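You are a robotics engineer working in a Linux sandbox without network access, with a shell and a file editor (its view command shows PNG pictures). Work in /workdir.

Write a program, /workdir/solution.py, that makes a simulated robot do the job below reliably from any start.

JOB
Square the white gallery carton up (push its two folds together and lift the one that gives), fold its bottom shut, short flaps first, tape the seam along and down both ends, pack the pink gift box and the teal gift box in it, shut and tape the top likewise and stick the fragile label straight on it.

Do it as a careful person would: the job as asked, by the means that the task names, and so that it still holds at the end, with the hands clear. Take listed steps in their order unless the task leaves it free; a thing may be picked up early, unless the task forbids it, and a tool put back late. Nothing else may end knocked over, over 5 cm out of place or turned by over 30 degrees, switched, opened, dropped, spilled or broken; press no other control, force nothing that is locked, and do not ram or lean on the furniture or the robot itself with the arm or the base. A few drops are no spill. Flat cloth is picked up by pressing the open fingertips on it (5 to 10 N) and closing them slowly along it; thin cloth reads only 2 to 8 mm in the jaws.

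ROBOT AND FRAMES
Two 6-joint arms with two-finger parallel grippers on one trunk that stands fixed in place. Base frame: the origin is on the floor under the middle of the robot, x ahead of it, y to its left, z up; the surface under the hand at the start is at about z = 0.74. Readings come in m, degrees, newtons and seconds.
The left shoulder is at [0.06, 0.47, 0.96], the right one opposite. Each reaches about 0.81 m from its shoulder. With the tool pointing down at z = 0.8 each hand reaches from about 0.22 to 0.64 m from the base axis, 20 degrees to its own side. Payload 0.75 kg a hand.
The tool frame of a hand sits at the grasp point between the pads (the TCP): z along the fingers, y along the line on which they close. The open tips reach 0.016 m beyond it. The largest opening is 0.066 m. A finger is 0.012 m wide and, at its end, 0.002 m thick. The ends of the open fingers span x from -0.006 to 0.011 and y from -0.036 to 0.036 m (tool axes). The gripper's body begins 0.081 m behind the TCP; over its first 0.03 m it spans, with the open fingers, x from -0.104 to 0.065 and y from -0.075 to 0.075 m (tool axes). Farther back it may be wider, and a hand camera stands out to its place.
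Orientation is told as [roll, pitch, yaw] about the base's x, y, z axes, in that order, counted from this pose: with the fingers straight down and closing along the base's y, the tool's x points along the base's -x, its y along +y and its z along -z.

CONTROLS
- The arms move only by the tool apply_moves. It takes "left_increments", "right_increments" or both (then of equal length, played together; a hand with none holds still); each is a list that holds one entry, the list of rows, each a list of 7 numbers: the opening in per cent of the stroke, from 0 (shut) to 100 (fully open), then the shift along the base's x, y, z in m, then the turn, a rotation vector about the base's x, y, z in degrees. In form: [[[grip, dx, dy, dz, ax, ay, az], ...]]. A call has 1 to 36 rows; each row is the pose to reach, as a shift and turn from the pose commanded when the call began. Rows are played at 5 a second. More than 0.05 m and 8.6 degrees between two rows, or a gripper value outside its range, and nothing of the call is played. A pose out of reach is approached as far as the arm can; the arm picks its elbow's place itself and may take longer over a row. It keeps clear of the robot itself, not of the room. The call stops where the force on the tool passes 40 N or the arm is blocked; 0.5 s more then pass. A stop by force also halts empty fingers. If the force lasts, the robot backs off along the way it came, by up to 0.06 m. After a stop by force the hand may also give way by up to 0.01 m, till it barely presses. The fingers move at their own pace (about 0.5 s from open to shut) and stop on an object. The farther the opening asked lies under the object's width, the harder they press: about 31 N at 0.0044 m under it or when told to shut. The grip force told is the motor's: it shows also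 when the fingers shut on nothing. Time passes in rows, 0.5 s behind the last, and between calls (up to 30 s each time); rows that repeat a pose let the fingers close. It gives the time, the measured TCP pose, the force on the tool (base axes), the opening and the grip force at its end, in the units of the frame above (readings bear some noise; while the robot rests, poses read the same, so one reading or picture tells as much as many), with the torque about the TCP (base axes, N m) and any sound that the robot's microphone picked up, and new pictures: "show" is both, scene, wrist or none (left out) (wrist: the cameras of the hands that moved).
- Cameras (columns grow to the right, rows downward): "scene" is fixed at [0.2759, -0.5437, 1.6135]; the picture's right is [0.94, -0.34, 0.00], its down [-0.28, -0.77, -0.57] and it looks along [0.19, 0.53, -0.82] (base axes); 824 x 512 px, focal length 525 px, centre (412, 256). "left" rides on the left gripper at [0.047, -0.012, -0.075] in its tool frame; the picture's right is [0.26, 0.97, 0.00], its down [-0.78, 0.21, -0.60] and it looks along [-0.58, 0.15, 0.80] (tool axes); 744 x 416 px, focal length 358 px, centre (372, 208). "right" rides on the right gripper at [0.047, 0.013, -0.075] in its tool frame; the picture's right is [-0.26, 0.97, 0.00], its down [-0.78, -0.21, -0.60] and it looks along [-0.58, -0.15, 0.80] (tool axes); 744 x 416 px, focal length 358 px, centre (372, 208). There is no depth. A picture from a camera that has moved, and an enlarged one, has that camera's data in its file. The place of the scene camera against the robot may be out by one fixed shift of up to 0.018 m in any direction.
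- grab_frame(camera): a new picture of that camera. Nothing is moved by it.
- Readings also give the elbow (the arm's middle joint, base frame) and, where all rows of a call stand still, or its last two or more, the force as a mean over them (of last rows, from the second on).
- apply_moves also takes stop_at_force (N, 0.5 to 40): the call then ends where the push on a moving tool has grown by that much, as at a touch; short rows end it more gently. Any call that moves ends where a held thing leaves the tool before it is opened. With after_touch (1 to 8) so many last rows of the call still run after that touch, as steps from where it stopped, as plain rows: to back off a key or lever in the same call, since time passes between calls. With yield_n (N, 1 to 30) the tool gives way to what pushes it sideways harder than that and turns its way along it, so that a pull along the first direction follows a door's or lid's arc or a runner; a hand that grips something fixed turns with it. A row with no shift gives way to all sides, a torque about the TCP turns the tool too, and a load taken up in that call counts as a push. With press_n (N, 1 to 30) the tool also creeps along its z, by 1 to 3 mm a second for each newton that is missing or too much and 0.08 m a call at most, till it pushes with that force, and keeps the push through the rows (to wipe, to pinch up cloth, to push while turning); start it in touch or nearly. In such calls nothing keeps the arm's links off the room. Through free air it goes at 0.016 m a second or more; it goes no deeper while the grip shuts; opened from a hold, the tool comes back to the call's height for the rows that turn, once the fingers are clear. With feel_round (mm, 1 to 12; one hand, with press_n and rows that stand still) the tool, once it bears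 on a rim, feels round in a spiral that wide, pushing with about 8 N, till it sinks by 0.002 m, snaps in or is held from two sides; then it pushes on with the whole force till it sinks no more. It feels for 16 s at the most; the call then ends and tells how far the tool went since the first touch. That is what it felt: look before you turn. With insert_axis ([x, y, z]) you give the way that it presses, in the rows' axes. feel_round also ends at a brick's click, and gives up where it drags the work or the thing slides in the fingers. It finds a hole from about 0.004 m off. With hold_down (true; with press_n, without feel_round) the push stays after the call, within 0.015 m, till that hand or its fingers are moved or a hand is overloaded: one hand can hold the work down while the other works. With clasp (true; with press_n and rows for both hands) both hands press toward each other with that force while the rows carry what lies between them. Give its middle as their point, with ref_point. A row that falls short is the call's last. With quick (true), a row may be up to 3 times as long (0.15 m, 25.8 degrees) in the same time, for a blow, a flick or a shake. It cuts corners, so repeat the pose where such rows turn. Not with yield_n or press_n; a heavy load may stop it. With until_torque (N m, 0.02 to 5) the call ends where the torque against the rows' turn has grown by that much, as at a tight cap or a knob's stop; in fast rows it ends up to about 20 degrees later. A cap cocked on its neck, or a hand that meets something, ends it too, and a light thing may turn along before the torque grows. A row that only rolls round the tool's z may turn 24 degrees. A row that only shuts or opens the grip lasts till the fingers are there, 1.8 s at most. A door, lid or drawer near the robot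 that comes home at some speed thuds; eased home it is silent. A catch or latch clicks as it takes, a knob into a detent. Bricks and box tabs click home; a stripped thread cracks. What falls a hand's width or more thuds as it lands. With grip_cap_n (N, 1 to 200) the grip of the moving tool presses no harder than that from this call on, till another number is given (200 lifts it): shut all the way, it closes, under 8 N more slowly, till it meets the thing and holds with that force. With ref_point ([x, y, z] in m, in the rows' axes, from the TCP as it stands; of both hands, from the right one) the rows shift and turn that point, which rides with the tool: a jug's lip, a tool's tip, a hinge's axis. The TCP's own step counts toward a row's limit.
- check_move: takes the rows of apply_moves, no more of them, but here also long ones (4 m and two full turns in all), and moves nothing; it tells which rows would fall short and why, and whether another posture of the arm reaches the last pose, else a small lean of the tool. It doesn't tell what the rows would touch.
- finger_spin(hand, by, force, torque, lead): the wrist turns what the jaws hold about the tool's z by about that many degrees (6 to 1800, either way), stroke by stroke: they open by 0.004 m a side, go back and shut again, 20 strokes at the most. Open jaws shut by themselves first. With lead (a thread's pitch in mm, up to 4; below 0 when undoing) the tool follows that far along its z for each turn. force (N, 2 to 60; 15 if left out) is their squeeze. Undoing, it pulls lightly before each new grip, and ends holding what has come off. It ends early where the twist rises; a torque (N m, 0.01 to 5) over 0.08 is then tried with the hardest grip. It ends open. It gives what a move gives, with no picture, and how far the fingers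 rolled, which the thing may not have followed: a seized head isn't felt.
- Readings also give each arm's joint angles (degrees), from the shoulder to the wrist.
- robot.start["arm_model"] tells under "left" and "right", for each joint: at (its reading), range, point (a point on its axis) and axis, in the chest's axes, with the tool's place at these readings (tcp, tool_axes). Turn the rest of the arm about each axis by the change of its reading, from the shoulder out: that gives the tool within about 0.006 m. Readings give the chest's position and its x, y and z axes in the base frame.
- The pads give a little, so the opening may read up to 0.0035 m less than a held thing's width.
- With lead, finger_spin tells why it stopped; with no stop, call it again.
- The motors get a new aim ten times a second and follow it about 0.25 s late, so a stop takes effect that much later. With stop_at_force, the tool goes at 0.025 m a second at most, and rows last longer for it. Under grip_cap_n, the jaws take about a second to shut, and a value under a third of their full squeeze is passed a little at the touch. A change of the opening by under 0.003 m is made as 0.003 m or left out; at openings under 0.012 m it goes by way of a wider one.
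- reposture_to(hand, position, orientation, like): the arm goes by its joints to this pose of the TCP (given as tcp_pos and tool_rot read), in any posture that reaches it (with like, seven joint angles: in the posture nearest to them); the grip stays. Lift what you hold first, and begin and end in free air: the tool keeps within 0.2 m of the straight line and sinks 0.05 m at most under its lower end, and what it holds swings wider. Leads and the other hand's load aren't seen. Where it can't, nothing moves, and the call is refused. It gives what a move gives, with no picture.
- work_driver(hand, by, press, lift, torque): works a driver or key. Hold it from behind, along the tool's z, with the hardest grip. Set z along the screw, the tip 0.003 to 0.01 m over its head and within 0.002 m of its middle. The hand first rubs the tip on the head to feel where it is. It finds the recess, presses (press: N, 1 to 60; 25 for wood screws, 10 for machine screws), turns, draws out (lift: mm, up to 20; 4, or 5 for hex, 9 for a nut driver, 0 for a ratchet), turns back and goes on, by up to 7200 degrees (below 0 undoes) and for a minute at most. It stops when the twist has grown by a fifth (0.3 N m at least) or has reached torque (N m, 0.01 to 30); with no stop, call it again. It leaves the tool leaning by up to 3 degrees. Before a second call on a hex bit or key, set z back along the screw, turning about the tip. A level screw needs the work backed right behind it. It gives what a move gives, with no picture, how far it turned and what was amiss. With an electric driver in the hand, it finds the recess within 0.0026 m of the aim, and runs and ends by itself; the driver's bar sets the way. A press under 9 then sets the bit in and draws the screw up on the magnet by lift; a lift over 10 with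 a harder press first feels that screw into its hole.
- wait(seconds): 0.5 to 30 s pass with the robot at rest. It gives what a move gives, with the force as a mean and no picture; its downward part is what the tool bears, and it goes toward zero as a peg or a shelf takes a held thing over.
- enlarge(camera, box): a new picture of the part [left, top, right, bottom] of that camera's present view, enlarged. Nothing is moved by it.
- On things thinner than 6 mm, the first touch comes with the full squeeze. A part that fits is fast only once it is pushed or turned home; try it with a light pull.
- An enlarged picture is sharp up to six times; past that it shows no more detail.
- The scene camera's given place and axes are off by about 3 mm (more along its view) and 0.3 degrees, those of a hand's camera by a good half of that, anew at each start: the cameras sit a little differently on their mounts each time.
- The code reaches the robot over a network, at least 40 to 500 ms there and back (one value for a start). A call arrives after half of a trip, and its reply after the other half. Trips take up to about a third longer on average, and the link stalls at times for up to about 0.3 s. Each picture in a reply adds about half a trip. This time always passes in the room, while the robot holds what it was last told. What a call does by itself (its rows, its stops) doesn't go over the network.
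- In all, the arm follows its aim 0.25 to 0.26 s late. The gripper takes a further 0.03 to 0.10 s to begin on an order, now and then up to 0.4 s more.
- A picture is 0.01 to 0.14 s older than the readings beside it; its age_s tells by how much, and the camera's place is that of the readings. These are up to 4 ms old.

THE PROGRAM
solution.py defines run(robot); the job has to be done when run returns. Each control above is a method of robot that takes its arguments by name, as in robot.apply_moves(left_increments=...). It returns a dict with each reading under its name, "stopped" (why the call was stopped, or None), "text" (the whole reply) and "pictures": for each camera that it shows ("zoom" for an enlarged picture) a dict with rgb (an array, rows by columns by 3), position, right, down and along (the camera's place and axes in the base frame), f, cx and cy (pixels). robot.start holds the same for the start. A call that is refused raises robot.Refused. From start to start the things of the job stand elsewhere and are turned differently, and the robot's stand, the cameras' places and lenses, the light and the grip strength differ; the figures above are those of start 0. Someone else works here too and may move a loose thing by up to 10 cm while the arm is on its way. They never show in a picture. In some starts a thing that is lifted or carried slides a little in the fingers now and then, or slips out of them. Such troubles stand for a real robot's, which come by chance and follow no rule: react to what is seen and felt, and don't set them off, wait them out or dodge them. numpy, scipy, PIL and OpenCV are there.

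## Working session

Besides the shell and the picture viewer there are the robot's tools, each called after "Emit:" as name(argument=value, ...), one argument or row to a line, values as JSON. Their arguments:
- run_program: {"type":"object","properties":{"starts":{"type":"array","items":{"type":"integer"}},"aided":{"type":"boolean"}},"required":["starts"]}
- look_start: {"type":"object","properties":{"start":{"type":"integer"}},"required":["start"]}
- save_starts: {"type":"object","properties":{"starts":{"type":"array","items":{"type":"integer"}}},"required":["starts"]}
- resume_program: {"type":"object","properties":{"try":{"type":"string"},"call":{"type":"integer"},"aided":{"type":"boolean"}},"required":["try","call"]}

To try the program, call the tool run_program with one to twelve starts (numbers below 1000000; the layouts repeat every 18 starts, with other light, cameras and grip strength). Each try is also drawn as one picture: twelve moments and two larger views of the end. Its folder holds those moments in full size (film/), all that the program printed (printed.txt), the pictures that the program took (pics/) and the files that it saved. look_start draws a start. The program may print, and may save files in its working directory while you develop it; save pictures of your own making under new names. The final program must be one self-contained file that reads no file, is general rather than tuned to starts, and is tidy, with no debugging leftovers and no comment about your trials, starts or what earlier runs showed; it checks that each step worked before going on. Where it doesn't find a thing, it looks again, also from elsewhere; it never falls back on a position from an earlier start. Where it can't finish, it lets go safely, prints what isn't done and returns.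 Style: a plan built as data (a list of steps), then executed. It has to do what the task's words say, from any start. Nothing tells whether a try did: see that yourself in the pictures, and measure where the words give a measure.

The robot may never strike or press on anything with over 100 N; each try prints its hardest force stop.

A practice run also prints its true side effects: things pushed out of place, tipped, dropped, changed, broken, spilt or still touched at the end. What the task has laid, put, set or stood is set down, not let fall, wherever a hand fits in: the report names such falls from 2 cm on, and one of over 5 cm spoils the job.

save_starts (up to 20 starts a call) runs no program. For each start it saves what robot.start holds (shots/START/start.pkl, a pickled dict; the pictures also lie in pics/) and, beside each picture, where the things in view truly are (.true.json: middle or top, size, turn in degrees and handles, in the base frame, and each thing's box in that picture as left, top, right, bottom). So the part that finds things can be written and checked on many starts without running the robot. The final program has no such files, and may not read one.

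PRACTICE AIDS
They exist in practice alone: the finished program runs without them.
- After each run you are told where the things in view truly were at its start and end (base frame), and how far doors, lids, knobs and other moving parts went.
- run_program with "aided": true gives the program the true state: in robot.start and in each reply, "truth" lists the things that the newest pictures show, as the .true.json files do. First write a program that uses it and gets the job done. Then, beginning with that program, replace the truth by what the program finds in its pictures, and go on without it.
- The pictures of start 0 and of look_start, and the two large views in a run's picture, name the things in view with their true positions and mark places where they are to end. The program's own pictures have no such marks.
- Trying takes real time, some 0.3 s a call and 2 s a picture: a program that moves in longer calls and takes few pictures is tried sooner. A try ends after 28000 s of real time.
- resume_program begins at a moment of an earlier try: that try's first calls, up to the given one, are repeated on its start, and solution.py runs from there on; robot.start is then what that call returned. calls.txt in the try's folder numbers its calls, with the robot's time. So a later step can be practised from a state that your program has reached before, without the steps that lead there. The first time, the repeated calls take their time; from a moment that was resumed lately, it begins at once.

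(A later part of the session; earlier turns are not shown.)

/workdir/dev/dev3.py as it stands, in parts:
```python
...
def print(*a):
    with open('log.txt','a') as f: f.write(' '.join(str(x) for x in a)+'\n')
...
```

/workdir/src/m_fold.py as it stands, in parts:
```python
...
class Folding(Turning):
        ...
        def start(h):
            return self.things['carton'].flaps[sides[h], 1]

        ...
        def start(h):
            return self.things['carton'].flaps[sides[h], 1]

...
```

```bash
cd /workdir && ls runs/126_start117/pics | grep png | tail -42 | tr '\n' ' '; cat dev/mont.py; for s in 111 114; do echo; cat runs/126_start$s/printed.txt | cut -c1-200; done; cat dev/dev3.py
```

```text
136_zoom.png 143_zoom.png 144_right.png 145_left.png 175_zoom.png 179_zoom.png 180_left.png 181_right.png 196_zoom.png 197_zoom.png 202_zoom.png 203_right.png 217_zoom.png 218_zoom.png 221_zoom.png 222_right.png 236_zoom.png 241_zoom.png 242_right.png 243_left.png 259_zoom.png 262_zoom.png 263_left.png 264_zoom.png 271_zoom.png 272_right.png 273_left.png 288_zoom.png 292_zoom.png 293_right.png 303_zoom.png 304_left.png 312_zoom.png 313_left.png 315_zoom.png 316_left.png 317_zoom.png 318_left.png 348_zoom.png 349_zoom.png 350_zoom.png 360_zoom.png import sys
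from PIL import Image, ImageDraw
def mont(files,out,cols=2,scale=1.0):
    ims=[Image.open(f).convert('RGB') for f in files]
    w=max(i.width for i in ims); h=max(i.height for i in ims)
    w=int(w*scale);h=int(h*scale)
    rows=(len(ims)+cols-1)//cols
    M=Image.new('RGB',(w*cols,h*rows))
    for k,(i,f) in enumerate(zip(ims,files)):
        i=i.resize((int(i.width*scale),int(i.height*scale)),Image.LANCZOS)
        d=ImageDraw.Draw(i); d.rectangle([0,0,130,12],fill=(0,0,0)); d.text((2,0),f.split('/')[-1],fill=(255,255,0))
        M.paste(i,((k%cols)*w,(k//cols)*h))
    M.save(out)
if __name__=='__main__':
    mont(sys.argv[4:],sys.argv[1],int(sys.argv[2]),float(sys.argv[3]))

tape the bottom: the move was stopped: stopped in row 4 (right hand): the force on the tool passed its limit at 40 N (the readings are from after the stop); the commanded pose is now the measured one
tape the bottom: the move was stopped: stopped in row 3 (right hand): the force on the tool passed its limit at 40 N (the readings are from after the stop); the commanded pose is now the measured one
tape the bottom: the move was stopped: stopped in row 3 (right hand): the force on the tool passed its limit at 40 N (the readings are from after the stop); the commanded pose is now the measured one
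tape the bottom: the right hand cannot reach [ 0.408 -0.003  1.115]
Not done: tape the bottom; turn the carton over; pack the pink gift box; pack the teal gift box; stand the carton with its top up; fold the short flaps of the top; fold the long flaps of the top; tape

square the carton up: the move was stopped: stopped in row 6 (right hand): the force on the tool passed its limit at 46 N (the readings are from after the stop); the commanded pose is now the measured
tape the bottom: the right hand cannot reach [ 0.625 -0.356  1.007] (joints [-5. nan nan nan nan nan])
tape the bottom: the move was stopped: stopped in row 3 (right hand): the force on the tool passed its limit at 40 N (the readings are from after the stop); the commanded pose is now the measured one
tape the bottom: the right hand has no posture for starting the strip
tape the bottom: the right hand has no posture for starting the strip
Not done: tape the bottom; turn the carton over; pack the pink gift box; pack the teal gift box; stand the carton with its top up; fold the short flaps of the top; fold the long flaps of the top; tape
import os, glob, pickle, builtins, time
def print(*a):
    with open('log.txt','a') as f: f.write(' '.join(str(x) for x in a)+'\n')
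np.set_printoptions(suppress=True,linewidth=200)
class _P(pickle.Pickler):
    def reducer_override(s,o):
        if isinstance(o,type) and globals().get(o.__name__) is o and o.__module__ not in('builtins',) and not o.__module__.startswith(('numpy','scipy')): return eval,(f'__import__("builtins")._G["{o.__name__}"]',)
        return NotImplemented
builtins._G=globals()
def _thing(s,d):
    s.__dict__.update(d)
    if 'parts' not in d and not isinstance(s,Carton):
        if isinstance(s,Gun): s.parts=[Gun.bright,Gun.dull]
        elif d['colour'] in('pink','teal'): s.__class__=Gift; s.parts=[GIFT_LID,GIFT_BASE]
        else: s.parts=[d['coloured'] or d['shape']]
Thing.__setstate__=_thing
def _get(s): d={k:v for k,v in s.__dict__.items() if k!='tints'}; d['rgb']=cv2.imencode('.jpg',s.rgb,[cv2.IMWRITE_JPEG_QUALITY,97,cv2.IMWRITE_JPEG_SAMPLING_FACTOR,cv2.IMWRITE_JPEG_SAMPLING_FACTOR_444])[1]; return d
def _set(s,d): s.__dict__.update(d); s.rgb=cv2.imdecode(d['rgb'],1)
View.__getstate__=_get; View.__setstate__=_set
def dump(o,path):
    os.makedirs(os.path.dirname(path),exist_ok=True)
    with open(path,'wb') as f: _P(f).dump(o)
def mm(v): return (np.asarray(v)*1000).round().astype(int)
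NAMES={90:'front',0:'left',180:'right',270:'back'}
def true_carton(T,like=None):
    "the carton from the truth, named like the one given"
    n=max((t['n'] for k,t in T.items() if k.startswith('carton') and 'leaflet' not in k))
    wall=max((T[k] for k in ('carton left wall','carton right wall','carton back wall') if k in T),key=lambda t:t['n'])
    th=wall['now'] if 'back' not in wall['name'] else 180-wall['now']
    C=Carton(Frame(Z*0),th-90,{(s,e):T.get(f'carton {NAMES[s]} {w} flap',{'now':0})['now'] for s in SIDES for e,w in((1,'bottom'),(-1,'top'))},90)
    A,B=[],[]
    for s in SIDES:
        t=T.get(f'carton {NAMES[s]} wall' if s!=90 else 'carton')
        if t and t['n']==n: A.append(C.wall(s).p); B.append(t['centre'])
        if t and t['n']==n and s!=90: A.append(C.wall(s).p+Z*0.1); B.append(np.array(t['centre'])+0.1*np.array(t['axis']))
        for e,w in((1,'bottom'),(-1,'top')):
            t=T.get(f'carton {NAMES[s]} {w} flap')
            if t and t['n']==n: A+=[C.flap(s,e).p,C.flap(s,e)(0,0,0.035)]; B+=[t['pivot'],t['centre']]
    A,B=np.array(A),np.array(B); R=Rotation.align_vectors(B-B.mean(0),A-A.mean(0))[0].as_matrix()
    C=C.at(Frame(B.mean(0)-R@A.mean(0),R)); C.res=np.abs(C.frame(A)-B).max()
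    if like is not None:
        if C.frame.R[:,2]@like.frame.R[:,2]<0: C=C.from_other_end()
        C=C.facing(like.frame.R[:,0])
    return C
def tell(C): return f"{mm(C.frame.p)} psi{heading(C.frame.R[:,0]):.0f} up{C.frame.R[2,2]:.2f} sk{C.skew:.0f} {[round(C.flaps[s,1]) for s in SIDES]} {[round(C.flaps[s,-1]) for s in SIDES]}".replace(', ',',')
def differ(C,T): return f"d{mm(C.frame.p-T.frame.p)} r{rotvec(C.frame.R@T.frame.R.T).round().astype(int)} sk{C.skew-T.skew:.0f} {[round(C.flaps[s,1]-T.flaps[s,1]) for s in SIDES]} {[round(C.flaps[s,-1]-T.flaps[s,-1]) for s in SIDES]}".replace(', ',',')
TRUE={'gun':'red tape gun','feeder':'fragile label','label':'fragile label'}
def compare(name,thing,T):
    try:
        if name=='carton': t=true_carton(T,thing); return 'T'+tell(t)+' | '+differ(thing,t)
        t=T[TRUE.get(name,name)]; c=thing.frame(0,0,GIFT[2]/2 if name in GIFTS else 0)
        return f"T{mm(t['centre'])} yaw{t.get('yaw')} tilt{t.get('tilt')} d{mm(c-t['centre'])} dyaw{wrap(heading(thing.frame.R[:,0])-t.get('yaw',0),90):.1f}"
    except Exception as e: return 'no truth '+tell(thing) if name=='carton' else 'no truth '+str(mm(thing.frame.p))
_Base=globals().get('Job',Eyes)
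class Dev(_Base):
    def __init__(s,robot):
        super().__init__(robot); s.n=0; s.truth={}; s.t0=time.time(); s.dry=type(robot).__name__=='R'
        if not s.dry and robot.start['time']>1:
            best=(9e9,)
            for f in sorted(glob.glob('/workdir/runs/*/st/index.txt'))[::-1]:
                for l in open(f):
                    x=np.array(l.split(),float); best=min(best,(round(np.abs(x[1:]-s.key()).sum(),4),-int(f.split('/')[3][:3]),f[:-9]+f'{int(x[0])}.pkl'))
            print('resumed',best); d=pickle.load(open(best[2],'rb')); [d.pop(k,0) for k in('dry','t0')]; s.__dict__.update(d); s.adrift=d.get('adrift',set())
        s.note(robot.start)
    def note(s,r):
        for t in r.get('truth') or []: s.truth[t['name'].replace('white gallery ','')]={**t,'n':s.n}
    def save(s):
        if s.dry: return
        d={k:v for k,v in s.__dict__.items() if k not in('robot','views','move','play')}; d['reading']={k:v for k,v in s.reading.items() if k!='pictures'}; dump(d,f'st/{s.n}.pkl')
        open('st/index.txt','a').write(' '.join(map(str,[s.n,*s.key()]))+'\n')
    def key(s): return np.r_[s.reading['time']/100,s.reading['left_tcp_pos'],s.reading['right_tcp_pos']]
    def call(s,name,**k):
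        r=super().call(name,**k); s.n+=1; s.note(r)
        extra=[l for l in r.get('text','').split('\n') if l and not l.startswith(('time','left_','right_','chest','left joints','right joints','stopped in','stops so far'))]
        if extra and name not in('grab_frame','enlarge'): print('  TEXT',s.n,str(extra)[:150])
        if r.get('stopped'): print('  STOP',s.n,r['stopped'][:110])
        return r
    def picture(s,camera,name=None,points=None):
        v=super().picture(camera,name,points)
        if not s.dry: dump(dict(view=v,name=name,camera=camera,truth=s.truth,things=s.things,pose={h:s.pose(h) for h in HANDS}),f'v/{s.n:04}.pkl')
        return v
    def match(s,thing,views):
        f=super().match(thing,views); s.lastfit=f'{len(views)}v b{f.borne:.2f} s{f.slack[:3].max():.2f}'
        if not f.sure(): print('   unsure',s.n,s.lastfit)
        return f
    def adopt(s,name,views):
        if name=='carton' and globals().get('CHEAT'):
            t=s.match(s.things[name],views).thing; T=true_carton(s.truth,t); T=T.at(T.frame+s.gauge)
            bad=not t.frame.near(T.frame,0.004,2.5) or abs(t.skew-T.skew)>3 or max(abs(t.flaps[x,1]-T.flaps[x,1]) for x in SIDES)>6
            print(f'  see {s.n}',s.lastfit,'CHEAT' if bad else '','T'+tell(T),'|',differ(t,T)); s.things[name]=T if bad else t; return True
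        r=super().adopt(name,views); print(f'  see {s.n} {name[:6]}',s.lastfit,compare(name,s.things[name],s.truth)); return r
    def least_fold(s,sides,*hands):
        r=super().least_fold(sides,*hands); print(f'  fold {s.n}',compare('carton',s.things['carton'],s.truth)); return r
    def see_gun(s):
        r=super().see_gun(); G=s.held['right'].grip; f=s.pose('right')@G.inverse(); t=s.truth.get('red tape gun')
        print(f'  gun {s.n}',mm(G.p),rotvec(G.R@GUN_SUNK.R.T).round(1),t and mm(f.p-t['centre']),'' if r else 'UNSEEN'); return r
    def see_held(s,h,*a):
        n,_,G=s.held[h]; r=super().see_held(h,*a); H=s.held[h].grip
        if n!='gun': print(f'  held {s.n}',mm(H.p-G.p),rotvec(H.R@G.R.T).round(1),compare(n,s.held[h].thing.at(s.pose(h)@H.inverse()),s.truth),'' if r else 'UNSEEN')
        return r
    def repose(s,h,q):
        r=super().repose(h,q)
        if not r: print('  repose refused',s.n,h,q.round())
        return r
    def roll(s,*frames):
        for f in frames:
            super().roll(f)
            if globals().get('GUN') and not s.dry: s.picture('scene','trace',s.things['carton'].edges()[0]+Z*0.05); gun_state(s,s.things['carton'].level())
    def tape_near_wall(s,p): s.save(); print(f"== near wall @{s.n} t{s.reading['time']:.1f}"); super().tape_near_wall(p)
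    def find_things(s):
        c=s.things['carton']
        try: s.gauge=(c.frame.p-true_carton(s.truth).frame.p)*vec(1,1,0); print('gauge',mm(s.gauge))
        except Exception: pass
        super().find_things()
    def search(s,name,thing):
        super().search(name,thing); print(f'  search {s.n} {name[:6]}',compare(name,s.things[name],s.truth))
    def approach(s,h,path,*a,**k):
        o=super().approach(h,path,*a,**k)
        if not s.dry: print('  ',s.n,h[0],path.__name__,[x for x in o if not isinstance(x,Frame)])
        return o
    def recover(s,trouble=None):
        import traceback
        if trouble: print('   at',s.n,[f'{f.name}:{f.lineno}' for f in traceback.extract_tb(trouble.__traceback__)][2:])
        s.troubles=getattr(s,'troubles',0)+1
        if s.troubles>globals().get('PATIENCE',0): raise KeyboardInterrupt
        super().recover(trouble)
    def effort(self, h, point=TIP):
        q = self.q(h); weight = 1 / (JOINT_FRICTION + 0.2)
        return np.linalg.lstsq(self.arms[h].give(q, point) * weight[:, None], (self.goal[h] - q) * weight)[0]
    def st(s,*hs):
        for h in hs or HANDS:
            print(f"  [{s.n}] t={s.reading['time']:.0f} {h[0]} p{s.pose(h).p.round(4)} e{mm(s.pose(h).p-s.aim(h).p)} F{s.force(h)} w{s.width(h)} g{s.reading[h+'_gripper_force']}")
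def why(g,h,frames,opening,ignore=(),skip=2):
    "prints what limits a path"
    tool=g.tool(h,opening,skip)
    parts={'trunk':TRUNK,'table':TABLE,**{n:t.boxes() for n,t in g.things.items() if n not in ignore}}
    if other(h) not in ignore: parts['other']=arm_boxes(g.arms[other(h)],g.goal[other(h)],g.tool(other(h)))
    for q in sorted(g.arms[h].solve(frames),key=lambda q:-leeway(q).min())[:1]:
        print(' leeway',leeway(q).round().tolist(),'q4',q[:,4].round().tolist(),'q2min',q[:,2].min().round())
        if np.isfinite(q).all() and leeway(q).min()>-10:
            b=arm_boxes(g.arms[h],q,tool)
            for n,p in parts.items():
                d=b.gaps(p,0.02)
                if d.min()<0.015:
                    i=int(np.argmin(d)); k=np.argmin([Boxes(b.middle[i:i+1,j:j+1],b.axes[i:i+1,j:j+1],b.half[i:i+1,j:j+1]).gaps(p)[0] for j in range(b.middle.shape[1])])
                    print('   ',n,mm(d).tolist(),'box',k,'of',b.middle.shape[1])
def run(robot):
    g=Dev(robot)
    try: experiment(g)
    except KeyboardInterrupt: print('halted')
    except Exception as e:
        import traceback; print('TROUBLE',repr(e),[f'{f.name}:{f.lineno}' for f in traceback.extract_tb(e.__traceback__)][1:])
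    g.save(); print('end call',g.n,'real',round(time.time()-g.t0),'cpu',round(time.process_time()))
def trace(g,stop=99,cams=('scene',),hs=HANDS):
    "after each move: a picture, the true carton and the hands"
    mv=g.move; n=[0]
    def move(*a,**k):
        mv(*a,**k); n[0]+=1
        import inspect; f=[x for x in inspect.stack()[1:] if x.function not in('go','press','move','lift_off')][0]
        for c in cams: g.picture(c,'trace',(g.things.get('carton') or g.carried('right')).edges()[0] if c=='scene' else None)
        try: t=tell(true_carton(g.truth,g.things.get('carton')))
        except Exception: t=''
        print(f' trace {g.n} {f.function}:{f.lineno}',t); g.st(*[h for h in hs if h in k])
        if n[0]>=stop: del g.move; raise KeyboardInterrupt
    g.move=move
def true_gun(g):
    t=g.truth['red tape gun']; G=g.pose('right')@g.held['right'].grip.inverse(); c,hp=np.array(t['centre']),np.array(t['handles'][0])
    return Frame(c,spin(np.degrees(np.cross(unit(G.R@vec(-0.0935,-0.017,0)),unit(hp-c))))@G.R)
def gun_state(g,F,tag=''):
    G=true_gun(g); grip=g.held['right'].grip; N=g.pose('right')@grip.inverse(); D=true_carton(g.truth,g.things['carton'])
    print(f' {g.n} {tag} carton',mm(F.local(D.frame.p)),'roller',mm(F.local(G(GUN_ROLLER))),'read',mm(F.local(N(GUN_ROLLER))),'turn',rotvec(N.R.T@G.R).round(1),'eff',(g.effort('right',grip.local(GUN_ROLLER))@F.R).round(1),'w',g.width('right'))
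```

```bash
cd /workdir/runs/126_start117/pics && python3 ../../../dev/mont.py /tmp/a.png 3 0.62 288_zoom.png 292_zoom.png 293_right.png 303_zoom.png 304_left.png 312_zoom.png 313_left.png 315_zoom.png 316_left.png 317_zoom.png 318_left.png 348_zoom.png; cd /workdir; cat src/j_hands.py
```

```text
# ---------------------------------------------------------------- handling

Held = namedtuple('Held', 'name thing grip')    # grip: the tool's frame in the thing's
Way = namedtuple('Way', 'hand path options opening ignore', defaults=((),))    # as for Mover.choose
LEAD, TRAIL = vec(0.0005, 0, 0.017), vec(0.01, 0, 0.017)    # the two corners of a finger's end
FULL_GRIP = 200


def backed(frame, distance):
    return frame - frame.R[:, 2] * distance


def touching(point, R):
    """The tool frame that has the lowest corner of its shut fingers at the point."""
    corners = [corner + Y * y for corner in (LEAD, TRAIL) for y in (-0.002, 0.002)]
    return placed(point, R, min(corners, key=lambda corner: R[2] @ corner))


class Hands(Eyes):
    """Takes hold of things and lets them go."""

    def go(self, h, path, step=0.02, **pace):
        self.move(step, **pace, **{h: path})

    def close_in(self, name, *ways):
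        """Takes the hands to the beginnings of their best paths to a thing and looks again from there,
        till the thing has stayed in its place. Gives the paths' options."""
        hands, doubted = [way.hand for way in ways], False
        for _ in range(5):
            chosen = [self.approach(h, path, options() if callable(options) else options, opening, (name, *ignore))
                      for h, path, options, opening, ignore in ways]
            self.settle(*hands, tries=1)
            if not self.glance(name, *hands) and not doubted:
                doubted = self.see(name)
                continue
            starts = {way.hand: way.path(*option)[0] for way, option in zip(ways, chosen)}
            if all(starts[h].near(self.aim(h), 0.015, 8) for h in hands):
                self.move(0.02, **starts)
                self.settle(*hands)
                return chosen
        raise Trouble(f'the {name} does not stay in its place')

    def take(self, h, name, widths, force=FULL_GRIP):
        """Shuts the fingers on a thing, which has to read between these widths."""
        self.go(h, 0.0, hold=3 if force == FULL_GRIP else 5, options={'grip_cap_n': force})
        if not widths[0] <= self.width(h) <= widths[1]:
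            raise Trouble(f'the {name} is not properly in the {h} hand')
        thing = self.things.pop(name)
        self.hold(h, name, thing, thing.frame.inverse() @ self.aim(h))

    def hold(self, h, name, thing, grip):
        self.held[h], self.loads[h] = Held(name, thing, grip), thing.own_shape().at(grip.inverse())

    def carried(self, h):
        """The thing in this hand, where it is now."""
        return self.held[h].thing.at(self.aim(h) @ self.held[h].grip.inverse())

    def see_held(self, h, play, cameras, swings=(0,)):
        """Measures how a thing sits in the hand, and tells whether it was seen there.
        Play is how far it may have shifted and turned, in tool axes; it may also have swung about the pads."""
        name, thing, grip = self.held[h]
        points, pose = self.carried(h).edges()[0], self.pose(h)
        views = [self.picture(camera, name, points) for camera in cameras]
        fits = []
        for swing in swings:
            fits.append(Fit(lambda p: thing.at(pose @ Frame(p[:3], spin(p[3:] + Y * swing)) @ grip.inverse()),
                            play, views))
            if fits[-1].borne > SURE:
                break
        fit = max(fits, key=lambda fit: fit.borne)
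        if fit.borne > 0.45:
            self.hold(h, name, thing, fit.thing.frame.inverse() @ pose)
        return fit.borne > 0.45

    def release(self, h, opening, place=None):
        """Opens the fingers; the thing is then expected at this place, or on the table under the hand."""
        thing = self.carried(h)
        self.things[self.held.pop(h).name] = thing.at(place) if place else thing.on_table()
        self.loads[h] = None
        self.go(h, opening, hold=2)

    def put_down(self, h, place):
        def setting_it_down():
            return [frame + Z * 0.05, frame]

        frame = place @ self.held[h].grip
        self.approach(h, setting_it_down, [()], None, ('table',))
        self.go(h, frame + Z * 0.002, 0.008, hold=2)
        self.release(h, STROKE, place)
        self.go(h, backed(frame, 0.07))

    def tip_height(self, h):
        """How far the shut fingers end above the table."""
        pose = self.pose(h)
        return pose.p[2] - touching(Z * TABLE_TOP, pose.R).p[2]

    def press(self, h, frame, force):
        self.go(h, self.pressing(h, frame, force), 0.005, hold=1)

    def feel_down(self, h, frame):
        """Goes down to the frame in short steps, and no farther than to a firm touch; a folded arm is stiff."""
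        start = self.aim(h)
        for t in np.linspace(0.4, 1, 7):
            self.go(h, start.toward(frame, t), 0.004, hold=1)
            if self.force(h)[2] > 16:
                return

    def lift_off(self, h, height=0.05):
        """Takes a pressing hand straight up from where it truly is."""
        frame = self.pose(h)
        self.go(h, [frame + Z * 0.005, frame + Z * height], 0.01)

    def withdraw(self, h):
        """Gets the hand clear of whatever it is near, and takes it to its place of rest."""
        now, tool, around = self.pose(h), self.tool(h), self.surroundings(h)
        if self.own_boxes(h, self.q(h)[None]).gaps(around)[0] < 0.008:
            back, best = -now.R[:, 2], (-np.inf, None)
            for way in (back, Z, unit(back + Z), unit(back * vec(1, 1, 0) + Z * 0.1)):
                frames = [now + way * distance for distance in np.linspace(0, 0.1, 11)]
                try:
                    q = self.arms[h].follow(frames, self.q(h))
                except Trouble:
                    continue
                clearance = arm_boxes(self.arms[h], q, tool).gaps(around, 0.01).sum()
                best = max(best, (clearance, frames), key=lambda b: b[0])
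            if best[1]:
                self.go(h, [now, best[1][-1]], 0.012)
        self.rest(h)
```

View /tmp/a.png

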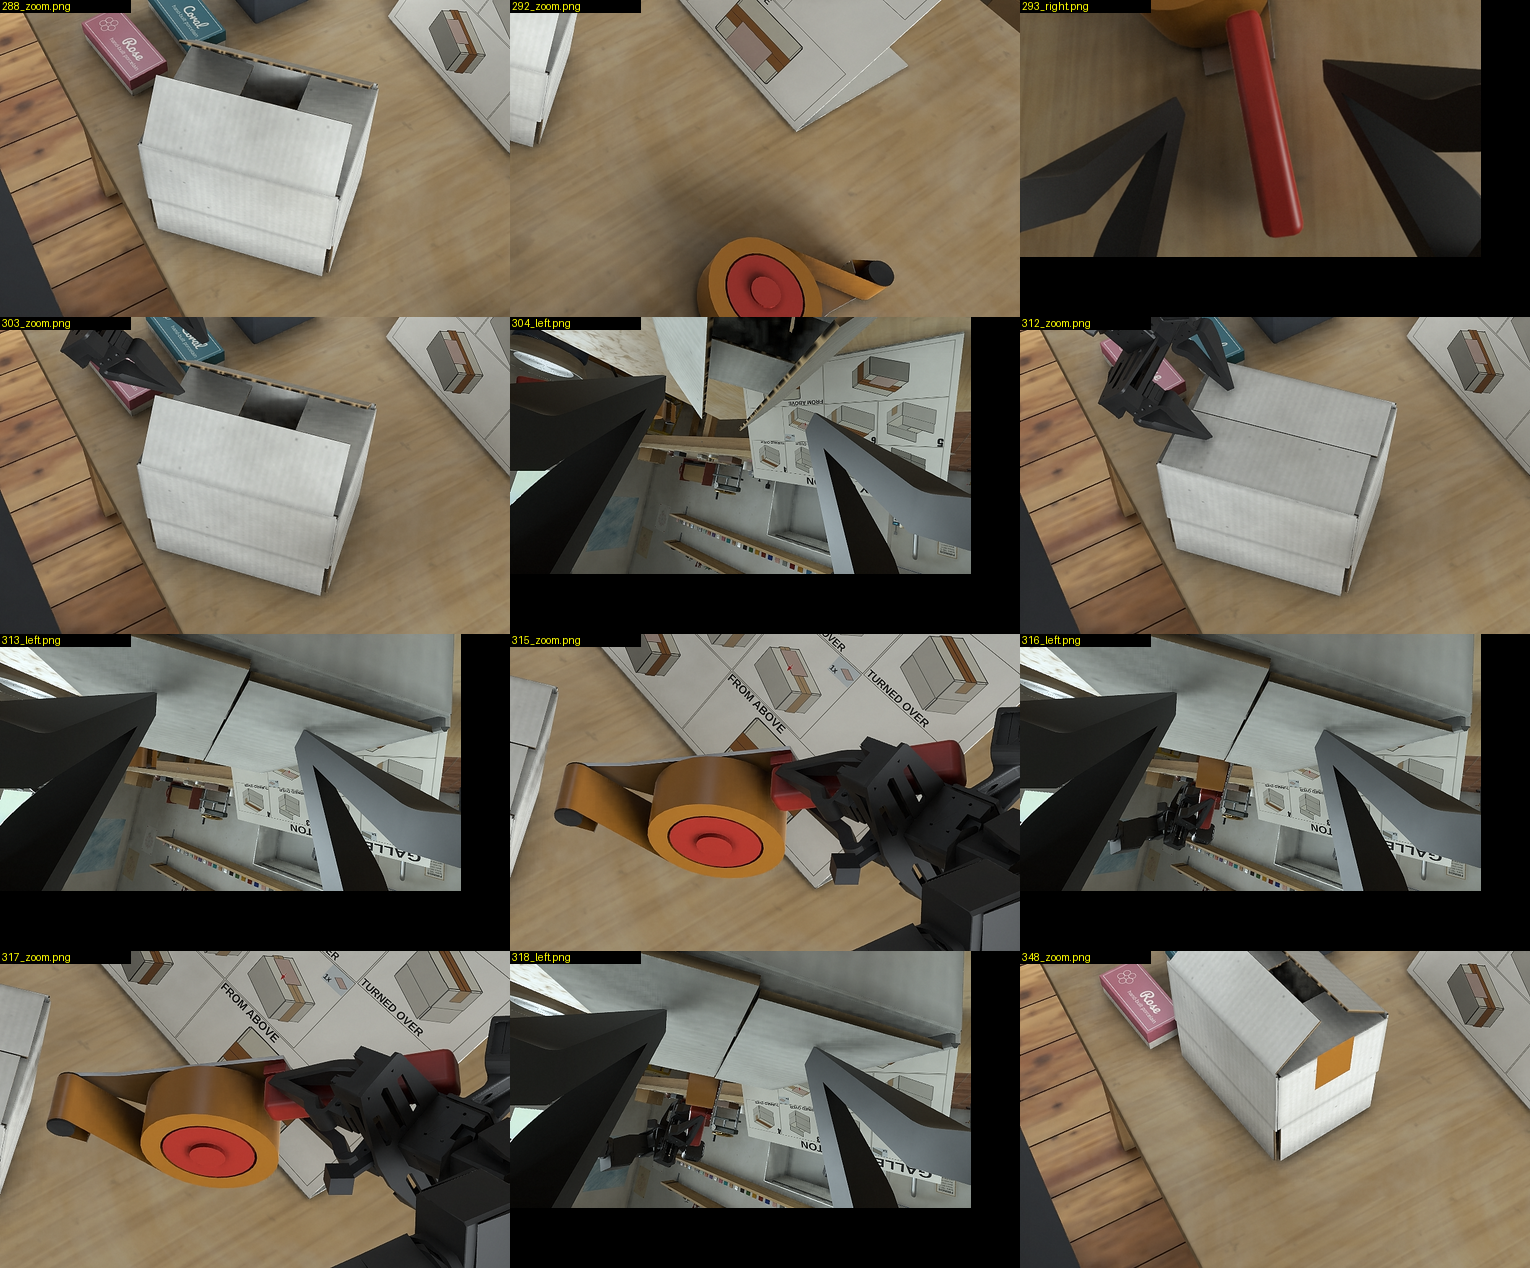

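```bash
cd /workdir && cat > solution.py <<'E'
def run(robot):
    print(robot.start['text'])
    robot.enlarge(camera='scene', box=[330, 150, 730, 400])
    robot.grab_frame(camera='left')
    robot.grab_frame(camera='right')
    print(robot.wait(seconds=0.5)['text'])
E
grep -c . runs/126_start111/calls.txt; grep -n reposture runs/126_start111/calls.txt | tr '\n' ' ' | sed 's/ s reposture_to//g' | cut -c1-1500; echo; grep -n reposture runs/126_start114/calls.txt | tr '\n' ' ' | sed 's/ s reposture_to//g' | cut -c1-1500
```

```text
348
3:3 5.5 25:25 69.8 30:30 80.8 39:39 110.3 193:193 486.1 195:195 491.6 227:227 580.5 239:239 606.1 264:264 649.8 266:266 652.4 268:268 657.9 270:270 660.4 272:272 663.2 274:274 665.8 279:279 674.6 290:290 693.1 326:326 770.1 332:332 785.6 

1:1 0.9 5:5 10.3 10:10 20.0 19:19 40.6 36:36 87.2 45:45 115.2 50:50 132.8 55:55 140.7 113:113 261.8 116:116 268.3 230:230 488.1 232:232 493.2 321:321 691.0 323:323 696.3 325:325 698.5 328:328 704.2 333:333 717.9 
```

Emit:
resume_program(
  try="126_start117",
  call=283,
)

```text
start 117: the program ran to its end; ended at 576 s after 4 calls; force stops 0; side effects: pk carton back bottom is still touched; pk carton front bottom is still touched; pk gun is still touched; picture: runs/128_start117/film.png
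truly, at the start (base frame, m): white gallery carton middle [0.47, -0.12, 0.742], turned -90.0 degrees; pink gift box middle [0.38, 0.121, 0.757], turned -83.0 degrees; white gallery carton inside top [0.425, -0.12, 0.813], turned -90.0 degrees; teal gift box middle [0.477, 0.134, 0.757], turned -87.0 degrees; fragile label middle [0.584, 0.148, 0.815], turned -88.0 degrees; white gallery carton left bottom flap middle [0.388, -0.09, 0.748], turned to 0.0 degrees (shut 90.0, open 0.0); white gallery carton front bottom flap middle [0.384, -0.12, 0.742], turned to 0.0 degrees (shut 90.0, open 0.0); white gallery carton back bottom flap middle [0.384, -0.26, 0.751], turned to 0.0 degrees (shut 90.0, open 0.0); white gallery carton left wall middle [0.47, -0.09, 0.748], turned to 2.0 degrees (shut 90.0, open 0.0); white gallery carton right bottom flap middle [0.388, -0.29, 0.744], turned to -0.0 degrees (shut 90.0, open 0.0); white gallery carton back wall middle [0.47, -0.26, 0.751], turned to 178.0 degrees (shut 90.0, open 0.0); label feeder middle [0.61, 0.15, 0.777], turned -88.0 degrees; white gallery carton left top flap middle [0.552, -0.09, 0.748], turned to 0.0 degrees (shut 90.0, open 0.0); white gallery carton right wall middle [0.47, -0.29, 0.744], turned to 2.0 degrees (shut 90.0, open 0.0); white gallery carton front top flap middle [0.556, -0.12, 0.742], turned to 0.0 degrees (shut 90.0, open 0.0)
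truly, at the end (base frame, m): white gallery carton middle [0.484, -0.109, 0.861], turned 133.0 degrees; pink gift box middle [0.38, 0.121, 0.757], turned -83.0 degrees; white gallery carton inside top [0.432, -0.158, 0.906], turned 133.0 degrees; teal gift box middle [0.477, 0.134, 0.757], turned -87.0 degrees; fragile label middle [0.584, 0.148, 0.815], turned -88.0 degrees; white gallery carton right bottom flap middle [0.383, -0.109, 0.906], turned to 94.2 degrees (shut 90.0, open 0.0); red tape gun middle [0.61, -0.348, 0.979], turned 135.0 degrees; white gallery carton right wall middle [0.36, -0.082, 0.861], turned to 87.3 degrees (shut 90.0, open 0.0); white gallery carton back bottom flap middle [0.402, -0.179, 0.912], turned to 90.4 degrees (shut 90.0, open 0.0); white gallery carton front bottom flap middle [0.458, -0.134, 0.912], turned to 90.5 degrees (shut 90.0, open 0.0); white gallery carton back wall middle [0.376, -0.203, 0.861], turned to 92.7 degrees (shut 90.0, open 0.0); white gallery carton left bottom flap middle [0.477, -0.203, 0.905], turned to 95.2 degrees (shut 90.0, open 0.0); white gallery carton right top flap middle [0.36, -0.082, 0.779], turned to -0.0 degrees (shut 90.0, open 0.0); white gallery carton back top flap middle [0.376, -0.203, 0.775], turned to 1.2 degrees (shut 90.0, open 0.0); white gallery carton left wall middle [0.5, -0.23, 0.862], turned to 87.3 degrees (shut 90.0, open 0.0); white gallery carton left top flap middle [0.5, -0.23, 0.779], turned to 0.0 degrees (shut 90.0, open 0.0)
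truly, parts that move: white gallery carton left bottom flap turns from 90 (shut) to 0 (open) degrees: 0 at the start, 0 to 157.6 on the way, 95.2 at the end; white gallery carton front bottom flap turns from 90 (shut) to 0 (open) degrees: 0 at the start, -1.4 to 90.5 on the way, 90.5 at the end; white gallery carton back bottom flap turns from 90 (shut) to 0 (open) degrees: 0 at the start, -1.4 to 90.4 on the way, 90.4 at the end; white gallery carton left wall turns from 90 (shut) to 0 (open) degrees: 2 at the start, 2 to 135 on the way, 87.3 at the end; white gallery carton right bottom flap turns from 90 (shut) to 0 (open) degrees: -0 at the start, -0 to 158.6 on the way, 94.2 at the end; white gallery carton back wall turns from 90 (shut) to 0 (open) degrees: 178 at the start, 45 to 178 on the way, 92.7 at the end; white gallery carton left top flap turns from 90 (shut) to 0 (open) degrees: 0 at the start, 0 to 0 on the way, 0 at the end; white gallery carton right wall turns from 90 (shut) to 0 (open) degrees: 2 at the start, 2 to 135 on the way, 87.3 at the end
time: 573.6
left_tcp_pos: [0.3818, -0.1002, 0.9319]
left_tool_rot: [-5.8, -44.8, -39.6]
left_ft_force: [1.3, -0.4, 19.3]
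left_wrist_torque: [0.1, -0.13, 0.02]
left_gripper_width: 0.065
left_gripper_force: 0.0
left_joint angles: [64.0, 37.8, 0.0, 69.2, -22.4, 31.0, 36.8]
left_elbow: [0.1608, 0.2629, 1.1608]
right_tcp_pos: [0.6292, -0.3554, 1.0097]
right_tool_rot: [58.0, -20.6, 16.6]
right_ft_force: [-22.9, 3.7, -6.2]
right_wrist_torque: [-0.26, -0.31, -0.26]
right_gripper_width: 0.022
right_gripper_force: 33.2
right_joint angles: [-5.7, 59.2, 0.0, 21.8, 61.4, 103.0, -21.0]
right_elbow: [0.3471, -0.499, 1.0621]
right joints allow a turn about the tool's z of: [190.0, -160.0]
chest position: [0.0001, -0.0001, 0.96]
chest axes: [[1.0, 0.0, 0.0001], [0.0, 1.0, 0.0001], [-0.0001, -0.0001, 1.0]]
time: 575.6
left_tcp_pos: [0.3819, -0.1002, 0.9319]
left_tool_rot: [-5.8, -44.8, -39.6]
left_ft_force: [0.6, -0.6, 19.6]
left_mean force: [1.02, -1.17, 19.18]
left_wrist_torque: [0.11, -0.15, 0.03]
left_gripper_width: 0.065
left_gripper_force: 0.0
left_joint angles: [64.0, 37.8, 0.0, 69.2, -22.4, 31.0, 36.8]
left_elbow: [0.1608, 0.2629, 1.1608]
right_tcp_pos: [0.6293, -0.3556, 1.0098]
right_tool_rot: [58.0, -20.7, 16.6]
right_ft_force: [-19.0, 2.6, -5.5]
right_mean force: [-20.85, 2.91, -6.02]
right_wrist_torque: [-0.22, -0.26, -0.24]
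right_gripper_width: 0.022
right_gripper_force: 33.1
right_joint angles: [-5.7, 59.3, 0.0, 21.6, 61.4, 103.1, -21.0]
right_elbow: [0.3471, -0.499, 1.0621]
chest position: [0.0001, -0.0002, 0.96]
chest axes: [[1.0, 0.0, 0.0001], [0.0, 1.0, 0.0001], [-0.0001, -0.0001, 1.0]]
```

```bash
cd /workdir && cat dev/dry.py dev/lib.py dev/mk; cat dev/t.py | head -40; cat src/b_arm.py | head -150
```

```text
"dry run with ideal perception: dry.py [starts] [v]"
exec(open('/workdir/dev/lib.py').read())
import traceback
V='v' in sys.argv
def print(*a):
    if V: _print(*a)
LAY=pickle.load(open('/workdir/dev/layouts.pkl','rb'))
class R:
    class Refused(Exception): pass
class Dry(Job):
    def __init__(s,k):
        r=R(); r.start=pickle.load(open(f'/workdir/shots/{k}/start.pkl','rb')); s.started=False
        super().__init__(r); s.started=True; s.overview=s.view('scene',r.start['pictures']['scene']); s.T=T=LAY[k]; s.calls=0; s.rows=0; s.low=[]; s.taped=set(); s.pics=0
        for h in HANDS: s.command[h]=s.read_pose(h)
        c=T['carton']; C=flat_carton().moved(0,0,c['yaw']+90); s.things={'carton':C.at(C.frame+vec(*(c['centre'][:2]-C.base().p[:2]),0))}
        s.things['board']=Thing(Frame(vec(c['centre'][0]+0.27,0,TABLE_TOP)),BOARD_SHAPE)
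        for n in GIFTS: s.things[n]=Gift(Frame([*T[n]['centre'][:2],.74],rz(T[n]['yaw'])),n[:4])
        t=T['red tape gun']; s.things['gun']=Gun(Frame(t['centre'],rz(t['yaw'])))
        t=T['fragile label']; s.things['feeder']=Thing(Frame(t['centre'],rz(t['yaw']+90)),FEEDER_SHAPE,'grey')
        s.calibrated=True
    def q(s,h): return s.goal[h] if s.started else super().q(h)
    def pose(s,h):
        f=s.aim(h)
        if sys._getframe(1).f_code.co_name=='lift_fold' and h=='right': return f+Z*(TABLE_TOP-f(fingertip(-1))[2])
        if sys._getframe(1).f_code.co_name=='tape': return f+Z*(s.things['carton'].frame.p[2]+LID-f(TIP)[2])
        return f
    def tip_height(s,h): s.k=getattr(s,'k',0)+1; return (0,0.006,0.003)[min(s.k-1,2)]
    def least_fold(s,sides,*hands): s.glance('carton',*hands); return min(s.things['carton'].flaps[x,1] for x in sides)
    def call(s,name,**k): s.calls+=1; return {'stopped':None,'text':''}
    def play(s,tracks,hold=0,**o):
        s.rows+=len(s.orders(tracks))
        f=sys._getframe(1)
        while f.f_code.co_name in('move','go','sweep','press','travel','approach','close_in','lift_off','roll','hover','along'): f=f.f_back
        for h,(q,op) in tracks.items():
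            q=np.array(q); b=arm_boxes(s.arms[h],q,s.tool(h,max(op),1))
            parts={'trunk':TRUNK,**{n:t.boxes() for n,t in s.things.items() if n not in('carton','label')}}
            if len(tracks)==1: parts['other']=s.own_boxes(other(h))
            else: parts['other']=arm_boxes(s.arms[other(h)],np.array(tracks[other(h)][0]),s.tool(other(h),min(tracks[other(h)][1])))
            for n,p in parts.items():
                d=b.gaps(p,0.02).min()
                if d<0.003 and not (f.f_code.co_name=='tip_over' and n=='other') and not (n in GIFTS+('gun','feeder') and f.f_code.co_name in('take','take_gift','take_gun','release','put_down','put_in','relay','shift_gift','lay_label')): s.low.append(f'{f.f_code.co_name}:{f.f_lineno} {h[0]}-{n} {d*1000:.0f}')
        super().play(tracks,hold,**o)
    def width(s,h): return s.opening[h]
    def take(s,h,name,widths,force=0): s.opening[h]=np.mean(widths); w=s.width; s.width=lambda h:np.mean(widths); super().take(h,name,widths); del s.width
    def glance(s,name,*hands):
        s.clear_view(s.things[name].edges()[0],[h for h in HANDS if h not in hands]); s.pics+=1+len(hands); return True
    def see_gun(s,*a): return True
    def see_held(s,*a): return True
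    def adopt(s,*a): return True
    def picture(s,*a): return None
    def roller(s,twist=0): r=super().roller(twist); r[2]=max(r[2],OVER_TOP-0.004) if abs(r[0])<0.103 and not sys._getframe(1).f_code.co_name=='tape_near_wall' and sys._getframe(2).f_code.co_name!='tape_near_wall' else r[2]; r[0]=OVER_END if sys._getframe(1).f_code.co_name=='tape_near_wall' else r[0]; return r
    def is_taped(s):
        if s.end not in s.taped: return False
        c=s.things['carton']
        for h,sg in (('right',-1),('left',1)): s.travel(h,s.lookouts(h,c.frame(sg*0.08,0,0.04),[0.24],c.frame.R@unit(Z+X*sg),20)[0],STROKE); s.rest(h)
        return True
    def tape(s): super().tape(); s.taped.add(s.end)
    def is_packed(s,n):
        if s.in_carton(n): s.travel('right',s.lookouts('right',s.things['carton'].frame(0,0,-0.01),[0.3],Z,15)[0],STROKE); s.rest('right'); b=s.things.pop(n); s.contents[n]=b.at(s.things['carton'].frame.inverse()@b.frame); return True
    def approach(s,h,path,*a,**k):
        o=super().approach(h,path,*a,**k); print('    ',h,path.__name__,[x for x in o if not isinstance(x,Frame)],round(s.best,2)); s.scores.append((float(round(s.best,2)),path.__name__)); return o
    def choose(s,*a,**k):
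        if a[1].__name__==os.environ.get('WHY'):
            globals()['print']=_print
            for o in a[2][eval(os.environ.get('SL','slice(4)'))]: _print([x for x in o if not isinstance(x,Frame)]); why(s,a[0],a[1](*o),a[3],a[4] if len(a)>4 else ())
            globals()['print']=lambda *a:0
        r=super().choose(*a,**k); s.best=r[0][0]; return r
def one(k):
    g=Dry(k); g.scores=[]; t0=time.time()
    try:
        for st in PLAN[2:]:
            print(st.what,g.calls)
            for a in range(7):
                if getattr(g,st.check.__name__)(*st.arguments): break
                getattr(g,st.act.__name__)(*st.arguments)
                for h in HANDS: g.withdraw(h)
            else: raise Trouble('not achieved')
        res='ok'
    except Trouble as e:
        res=f'{st.what}: {e} '+str([f'{f.name}:{f.lineno}' for f in traceback.extract_tb(e.__traceback__)][1:-1])
        if 'w' in sys.argv:
            tb=e.__traceback__
            while tb.tb_next: tb=tb.tb_next
            L=tb.tb_frame.f_locals
            if 'options' in L:
                _print(len(L['options']),'options'); globals()['print']=_print
                for o in L['options'][:int(os.environ.get('N',4))]: _print(o); why(g,L['h'],L['path'](*o),L['opening'],L['ignore'])
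    _print(k,res,[x for x in sorted(set(g.scores)) if x[0]<0.4],sorted(set(g.low)),flush=True)
if __name__=='__main__':
    ks=[int(x) for x in sys.argv[1:] if x.isdigit()] or range(18)
    import multiprocessing as mp
    if len(ks)==1: one(ks[0])
    else:
        with mp.Pool(2) as p: p.map(one,ks,1)
"loads the sources for offline use"
import glob,pickle,builtins,json,sys,os,time
for _f in sorted(glob.glob('/workdir/src/[a-y]_*.py')): exec(compile(open(_f).read(),_f,'exec'))
_print=print
if os.path.exists('/workdir/dev/dev3.py'): exec(open('/workdir/dev/dev3.py').read()); print=_print
np.set_printoptions(suppress=True,linewidth=200)
def rundir(run): return glob.glob(f'/workdir/runs/{run}'+('' if '_' in str(run) else '*'))[0]
def state(run,n): return pickle.load(open(rundir(run)+f'/st/{n}.pkl','rb'))
from PIL import Image
def loadpic(path):
    p=json.load(open(path[:-4]+'.json')); p['rgb']=np.array(Image.open(path).convert('RGB')); return p
def shot_truth(s):
    T={}
    for x in sorted(glob.glob(f'/workdir/shots/{s}/pics/*.true.json')):
        d=json.load(open(x))
        for t in (d if isinstance(d,list) else d.get('things',d)): T[t['name'].replace('white gallery ','')]=t
    return T
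def plan_view(v,F,xr,yr,res=0.0005,grid=0.02):
    xs=np.arange(xr[0],xr[1],res); ys=np.arange(yr[1],yr[0],-res); P=F(np.stack([*np.meshgrid(xs,ys),np.zeros((len(ys),len(xs)))],-1))
    im=cv2.remap(v.rgb,v.project(P).astype(np.float32),None,cv2.INTER_LINEAR)
    if grid:
        for x in np.arange(np.ceil(xr[0]/grid),xr[1]/grid)*grid:
            u=int(round((x-xr[0])/res)); im[::3,min(u,len(xs)-1)]=(0,255,255); cv2.putText(im,f'{x*1000:.0f}',(u+1,10),0,0.35,(0,0,255))
        for y in np.arange(np.ceil(yr[0]/grid),yr[1]/grid)*grid:
            u=int(round((yr[1]-y)/res)); im[min(u,len(ys)-1),::3]=(0,255,255); cv2.putText(im,f'{y*1000:.0f}',(1,u-2),0,0.35,(0,0,255))
    return im
def overlay(v,thing,k=1.0,box=None):
    o=Outline(v,thing); im=cv2.resize(v.rgb,None,fx=k,fy=k,interpolation=cv2.INTER_AREA if k<1 else cv2.INTER_CUBIC)
    for u,s in zip((o.pixels+0.5)*k-0.5,o.side): cv2.circle(im,tuple(int(round(x*8)) for x in u),8,(255,0,0) if s else (0,0,255),-1,cv2.LINE_AA,3)
    if box and len(o.pixels): a=np.maximum(o.pixels.min(0)*k-15,0).astype(int); b=(o.pixels.max(0)*k+15).astype(int); im=im[a[1]:b[1],a[0]:b[0]]
    return im
def show(ims,cols=1,name='m'):
    h=max(i.shape[0] for i in ims); w=max(i.shape[1] for i in ims); rows=-(-len(ims)//cols); M=np.zeros((rows*h,cols*w,3),np.uint8)
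    for k,i in enumerate(ims): M[k//cols*h:k//cols*h+i.shape[0],k%cols*w:k%cols*w+i.shape[1]]=i if i.ndim==3 else i[...,None]
    Image.fromarray(M).save(f'/workdir/pics/{name}.png')
def saved(run,cam=None,name=None):
    "the saved pictures of a run"
    for f in sorted(glob.glob(rundir(run)+'/v/*.pkl')):
        d=pickle.load(open(f,'rb')); d['n']=int(f[-8:-4])
        if cam in (None,d['camera']) and name in (None,d['name']): yield d
def judged(v,f,k=1.0):
    "a fit's outline: green borne, red not, blue inner edges"
    im=cv2.resize(v.rgb,None,fx=k,fy=k,interpolation=cv2.INTER_AREA if k<1 else cv2.INTER_CUBIC)
    for o in f.outlines:
        if o.view is v:
            for u,s,b in zip((o.pixels+.5)*k-.5,o.side,o.borne): cv2.circle(im,tuple(int(x) for x in u),2 if s else 1,((0,255,0) if b else (255,0,0)) if s else (0,0,255),-1)
    return im
#!/bin/bash
# mk file [settings...] : builds solution.py with the dev layer; e.g. mk dev/plan.py "RESUME=('078',120)" UNTIL=5
cd /workdir; cat src/[a-y]_*.py dev/dev3.py $1 > solution.py; shift
for a in "$@"; do echo "$a" >> solution.py; done
python3 -m py_compile solution.py && echo built
src=open('/workdir/dev/dry.py').read(); exec(src[:src.index("if __name__")])
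import multiprocessing as mp
def setup(k):
    g=Dry(k%18); g.scores=[]
    g.things['carton']=Carton(FILLING_PLACE,0,{(s,e):90 if e<0 else 0 for s in SIDES for e in(1,-1)},90).on_table()
    g.things['gun']=g.things['gun'].at(g.things['gun'].frame+Y*min(0,GUN_PARKED-g.things['gun'].frame.p[1]))
    for h in HANDS: g.rest(h)
    return g
N='pink gift box'
def one(a):
    (x,y),h=a; out=''
    for yaw in range(-180,180,20):
        g=setup(10); b=g.things[N].at(Frame(Z*0,rz(yaw)@ry(90))); g.things[N]=b.at(b.frame+(vec(x,y,0)-b.middle())).on_table(); g.hand_for=lambda n:h
        try: g.tilt(N); out+=f' {g.scores[0][0]*10:2.0f}'
        except Trouble as e: out+='  .'
    return f'{x} {y} {h[0]} {out}'
if __name__=='__main__':
  _print('lid faces    ',*[f'{y//10:2}' for y in range(-180,180,20)])
  with mp.Pool(2) as p:
    for l in p.map(one,[(s,h) for s in((.41,-.05),(.35,-.07),(.38,0.03)) for h in HANDS],1): _print(l[:200])
# -------------------------------------------------------------------- arms

HANDS = ('left', 'right')
STROKE = 0.066
JOINT_LOW = vec(-173, -102, 4, -173, -103, -173)
JOINT_HIGH = vec(173, 68, 176, 173, 124, 173)
JOINT_FRICTION = vec(0.22, 1.0, 0.5, 0.28, 0.3, 0.28)    # degrees of lag either way
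JOINT_PLAY = vec(0.08, 0.08, 0.1, 0.3, 0.2, 0.4)         # misses too small to mend
JOINT_STIFFNESS = vec(2.35, 3.5, 4.5, 1.05, 1.5, 0.3)    # N m a degree
UPPER_ARM, FOREARM, HAND_LENGTH = vec(0.06, 0, 0.3), 0.3, 0.2
FLANGE = np.array([[0, 0, 1], [0, 1, 0], [-1, 0, 0.0]])
TIP = vec(0.005, 0, 0.017)    # the middle of the shut fingers' end, in tool axes


def other(hand):
    return HANDS[hand == 'left']


def fingertip(side, opening=STROKE):
    """The end of the finger on the tool's +y (side 1) or -y (side -1) side."""
    return TIP + Y * side * opening / 2


def joint_sag(q):
    return vec(0, 0.5 + 1.35 * sind(q[1] + 11.3), 0.35, 0, 0, 0)


class Arm:
    """Kinematics of one arm, as read (nominal) and as it truly stands."""

    def __init__(self, name):
        self.name = name
        self.side = 1 if name == 'left' else -1
        self.shoulder = vec(0.06, 0.47 * self.side, 0.96)
        self.errors = np.zeros(15)    # joint offsets, shoulder shift (mm), camera shift (mm) and turn

    def chain(self, q):
        """Elbow, wrist, TCP and tool axes for one row of joint angles or many."""
        q, s = np.asarray(q, float), -self.side
        R = rz(s * q[..., 0]) @ ry(q[..., 1])
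        elbow = self.shoulder + R @ UPPER_ARM
        R = R @ ry(q[..., 2] - 90)
        wrist = elbow + FOREARM * R[..., 0]
        R = R @ rx(s * q[..., 3]) @ ry(q[..., 4]) @ rx(s * q[..., 5]) @ FLANGE
        return elbow, wrist, wrist + HAND_LENGTH * R[..., 2], R

    def nominal(self, q):
        return Frame(*self.chain(q)[2:])

    def pose(self, q, errors=None):
        e = self.errors if errors is None else errors
        return self.nominal(q + e[:6]) + e[6:9] / 1000

    def give(self, q, point):
        """How far each joint yields, in degrees, to a newton along each axis at this point of the tool."""
        levers = [self.pose(q + 0.01 * joint)(point) - self.pose(q)(point) for joint in np.eye(6)]
        return np.array(levers) / np.radians(0.01) / JOINT_STIFFNESS[:, None]

    def solve_nominal(self, p, R):
        """Joint angles for one tool pose or many; NaN where it is too far."""
        s = -self.side
        w = p - HAND_LENGTH * R[..., 2] - self.shoulder
        a, b, d = np.linalg.norm(UPPER_ARM), FOREARM, np.linalg.norm(w, axis=-1)
        bend = np.degrees(np.arctan2(UPPER_ARM[0], UPPER_ARM[2]))
        with np.errstate(invalid='ignore'):
            at_shoulder = np.degrees(np.arccos((a * a + d * d - b * b) / (2 * a * d)))
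            at_elbow = np.degrees(np.arccos((a * a + b * b - d * d) / (2 * a * b)))
        waist = np.degrees(np.arctan2(w[..., 1], w[..., 0]))
        lean = np.degrees(np.arctan2(np.hypot(w[..., 0], w[..., 1]), w[..., 2])) - at_shoulder - bend
        elbow = 180 - at_elbow + bend
        M = np.swapaxes(rz(waist) @ ry(lean + elbow - 90), -1, -2) @ R @ FLANGE.T
        return np.stack([s * waist, lean, elbow,
                         s * np.degrees(np.arctan2(M[..., 1, 0], -M[..., 2, 0])),
                         np.degrees(np.arccos(np.clip(M[..., 0, 0], -1, 1))),
                         s * np.degrees(np.arctan2(M[..., 0, 1], M[..., 0, 2]))], -1)

    def solve(self, frames):
        """Joint readings along a path of true tool frames, for both postures of the wrist.
        Where the wrist passes through its straight posture, its joints go on evenly."""
        p, R = np.array([f.p for f in frames]), np.array([f.R for f in frames])
        q = self.solve_nominal(p - self.errors[6:9] / 1000, R)
        rows = np.arange(len(q))
        bent = rows[~(q[:, 4] < 7) | (rows == 0) | (rows == rows[-1])]
        crossed = (np.abs(wrap(np.diff(q[bent, 3], prepend=q[0, 3]))) > 100) & (q[bent, 4] < 25)
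        one = np.where(np.cumsum(crossed)[:, None] % 2, flipped(q[bent]), q[bent])
        both = np.array([one, flipped(one)]) - self.errors[:6]
        both = both[:, :1] + np.cumsum(wrap(np.diff(both, axis=1, prepend=both[:, :1])), axis=1)
        return np.array([[np.interp(rows, bent, joint) for joint in path.T] for path in both]).transpose(0, 2, 1)

    def follow(self, frames, start):
        """Joint readings along a path that begins at start; raises Trouble if the arm cannot follow it."""
        q = min(self.solve(frames), key=lambda q: np.abs(wrap(q[0] - start)).sum())
        q = q - 360 * np.round((q[0] - start) / 360)
        bad = ~(leeway(q) >= -1)
        if bad.any():
            i = int(np.argmax(bad))
            raise Trouble(f'the {self.name} hand cannot reach {frames[i].p.round(3)} (joints {q[i].round()})')
        return q


def flipped(q):
    """The other posture of the wrist for the same tool pose."""
    return wrap(q * vec(1, 1, 1, 1, -1, 1) + vec(0, 0, 0, 180, 0, 180))


def leeway(q):
    """Degrees left to the nearest joint limit."""
    return np.minimum(q - JOINT_LOW, JOINT_HIGH - q).min(-1)
```

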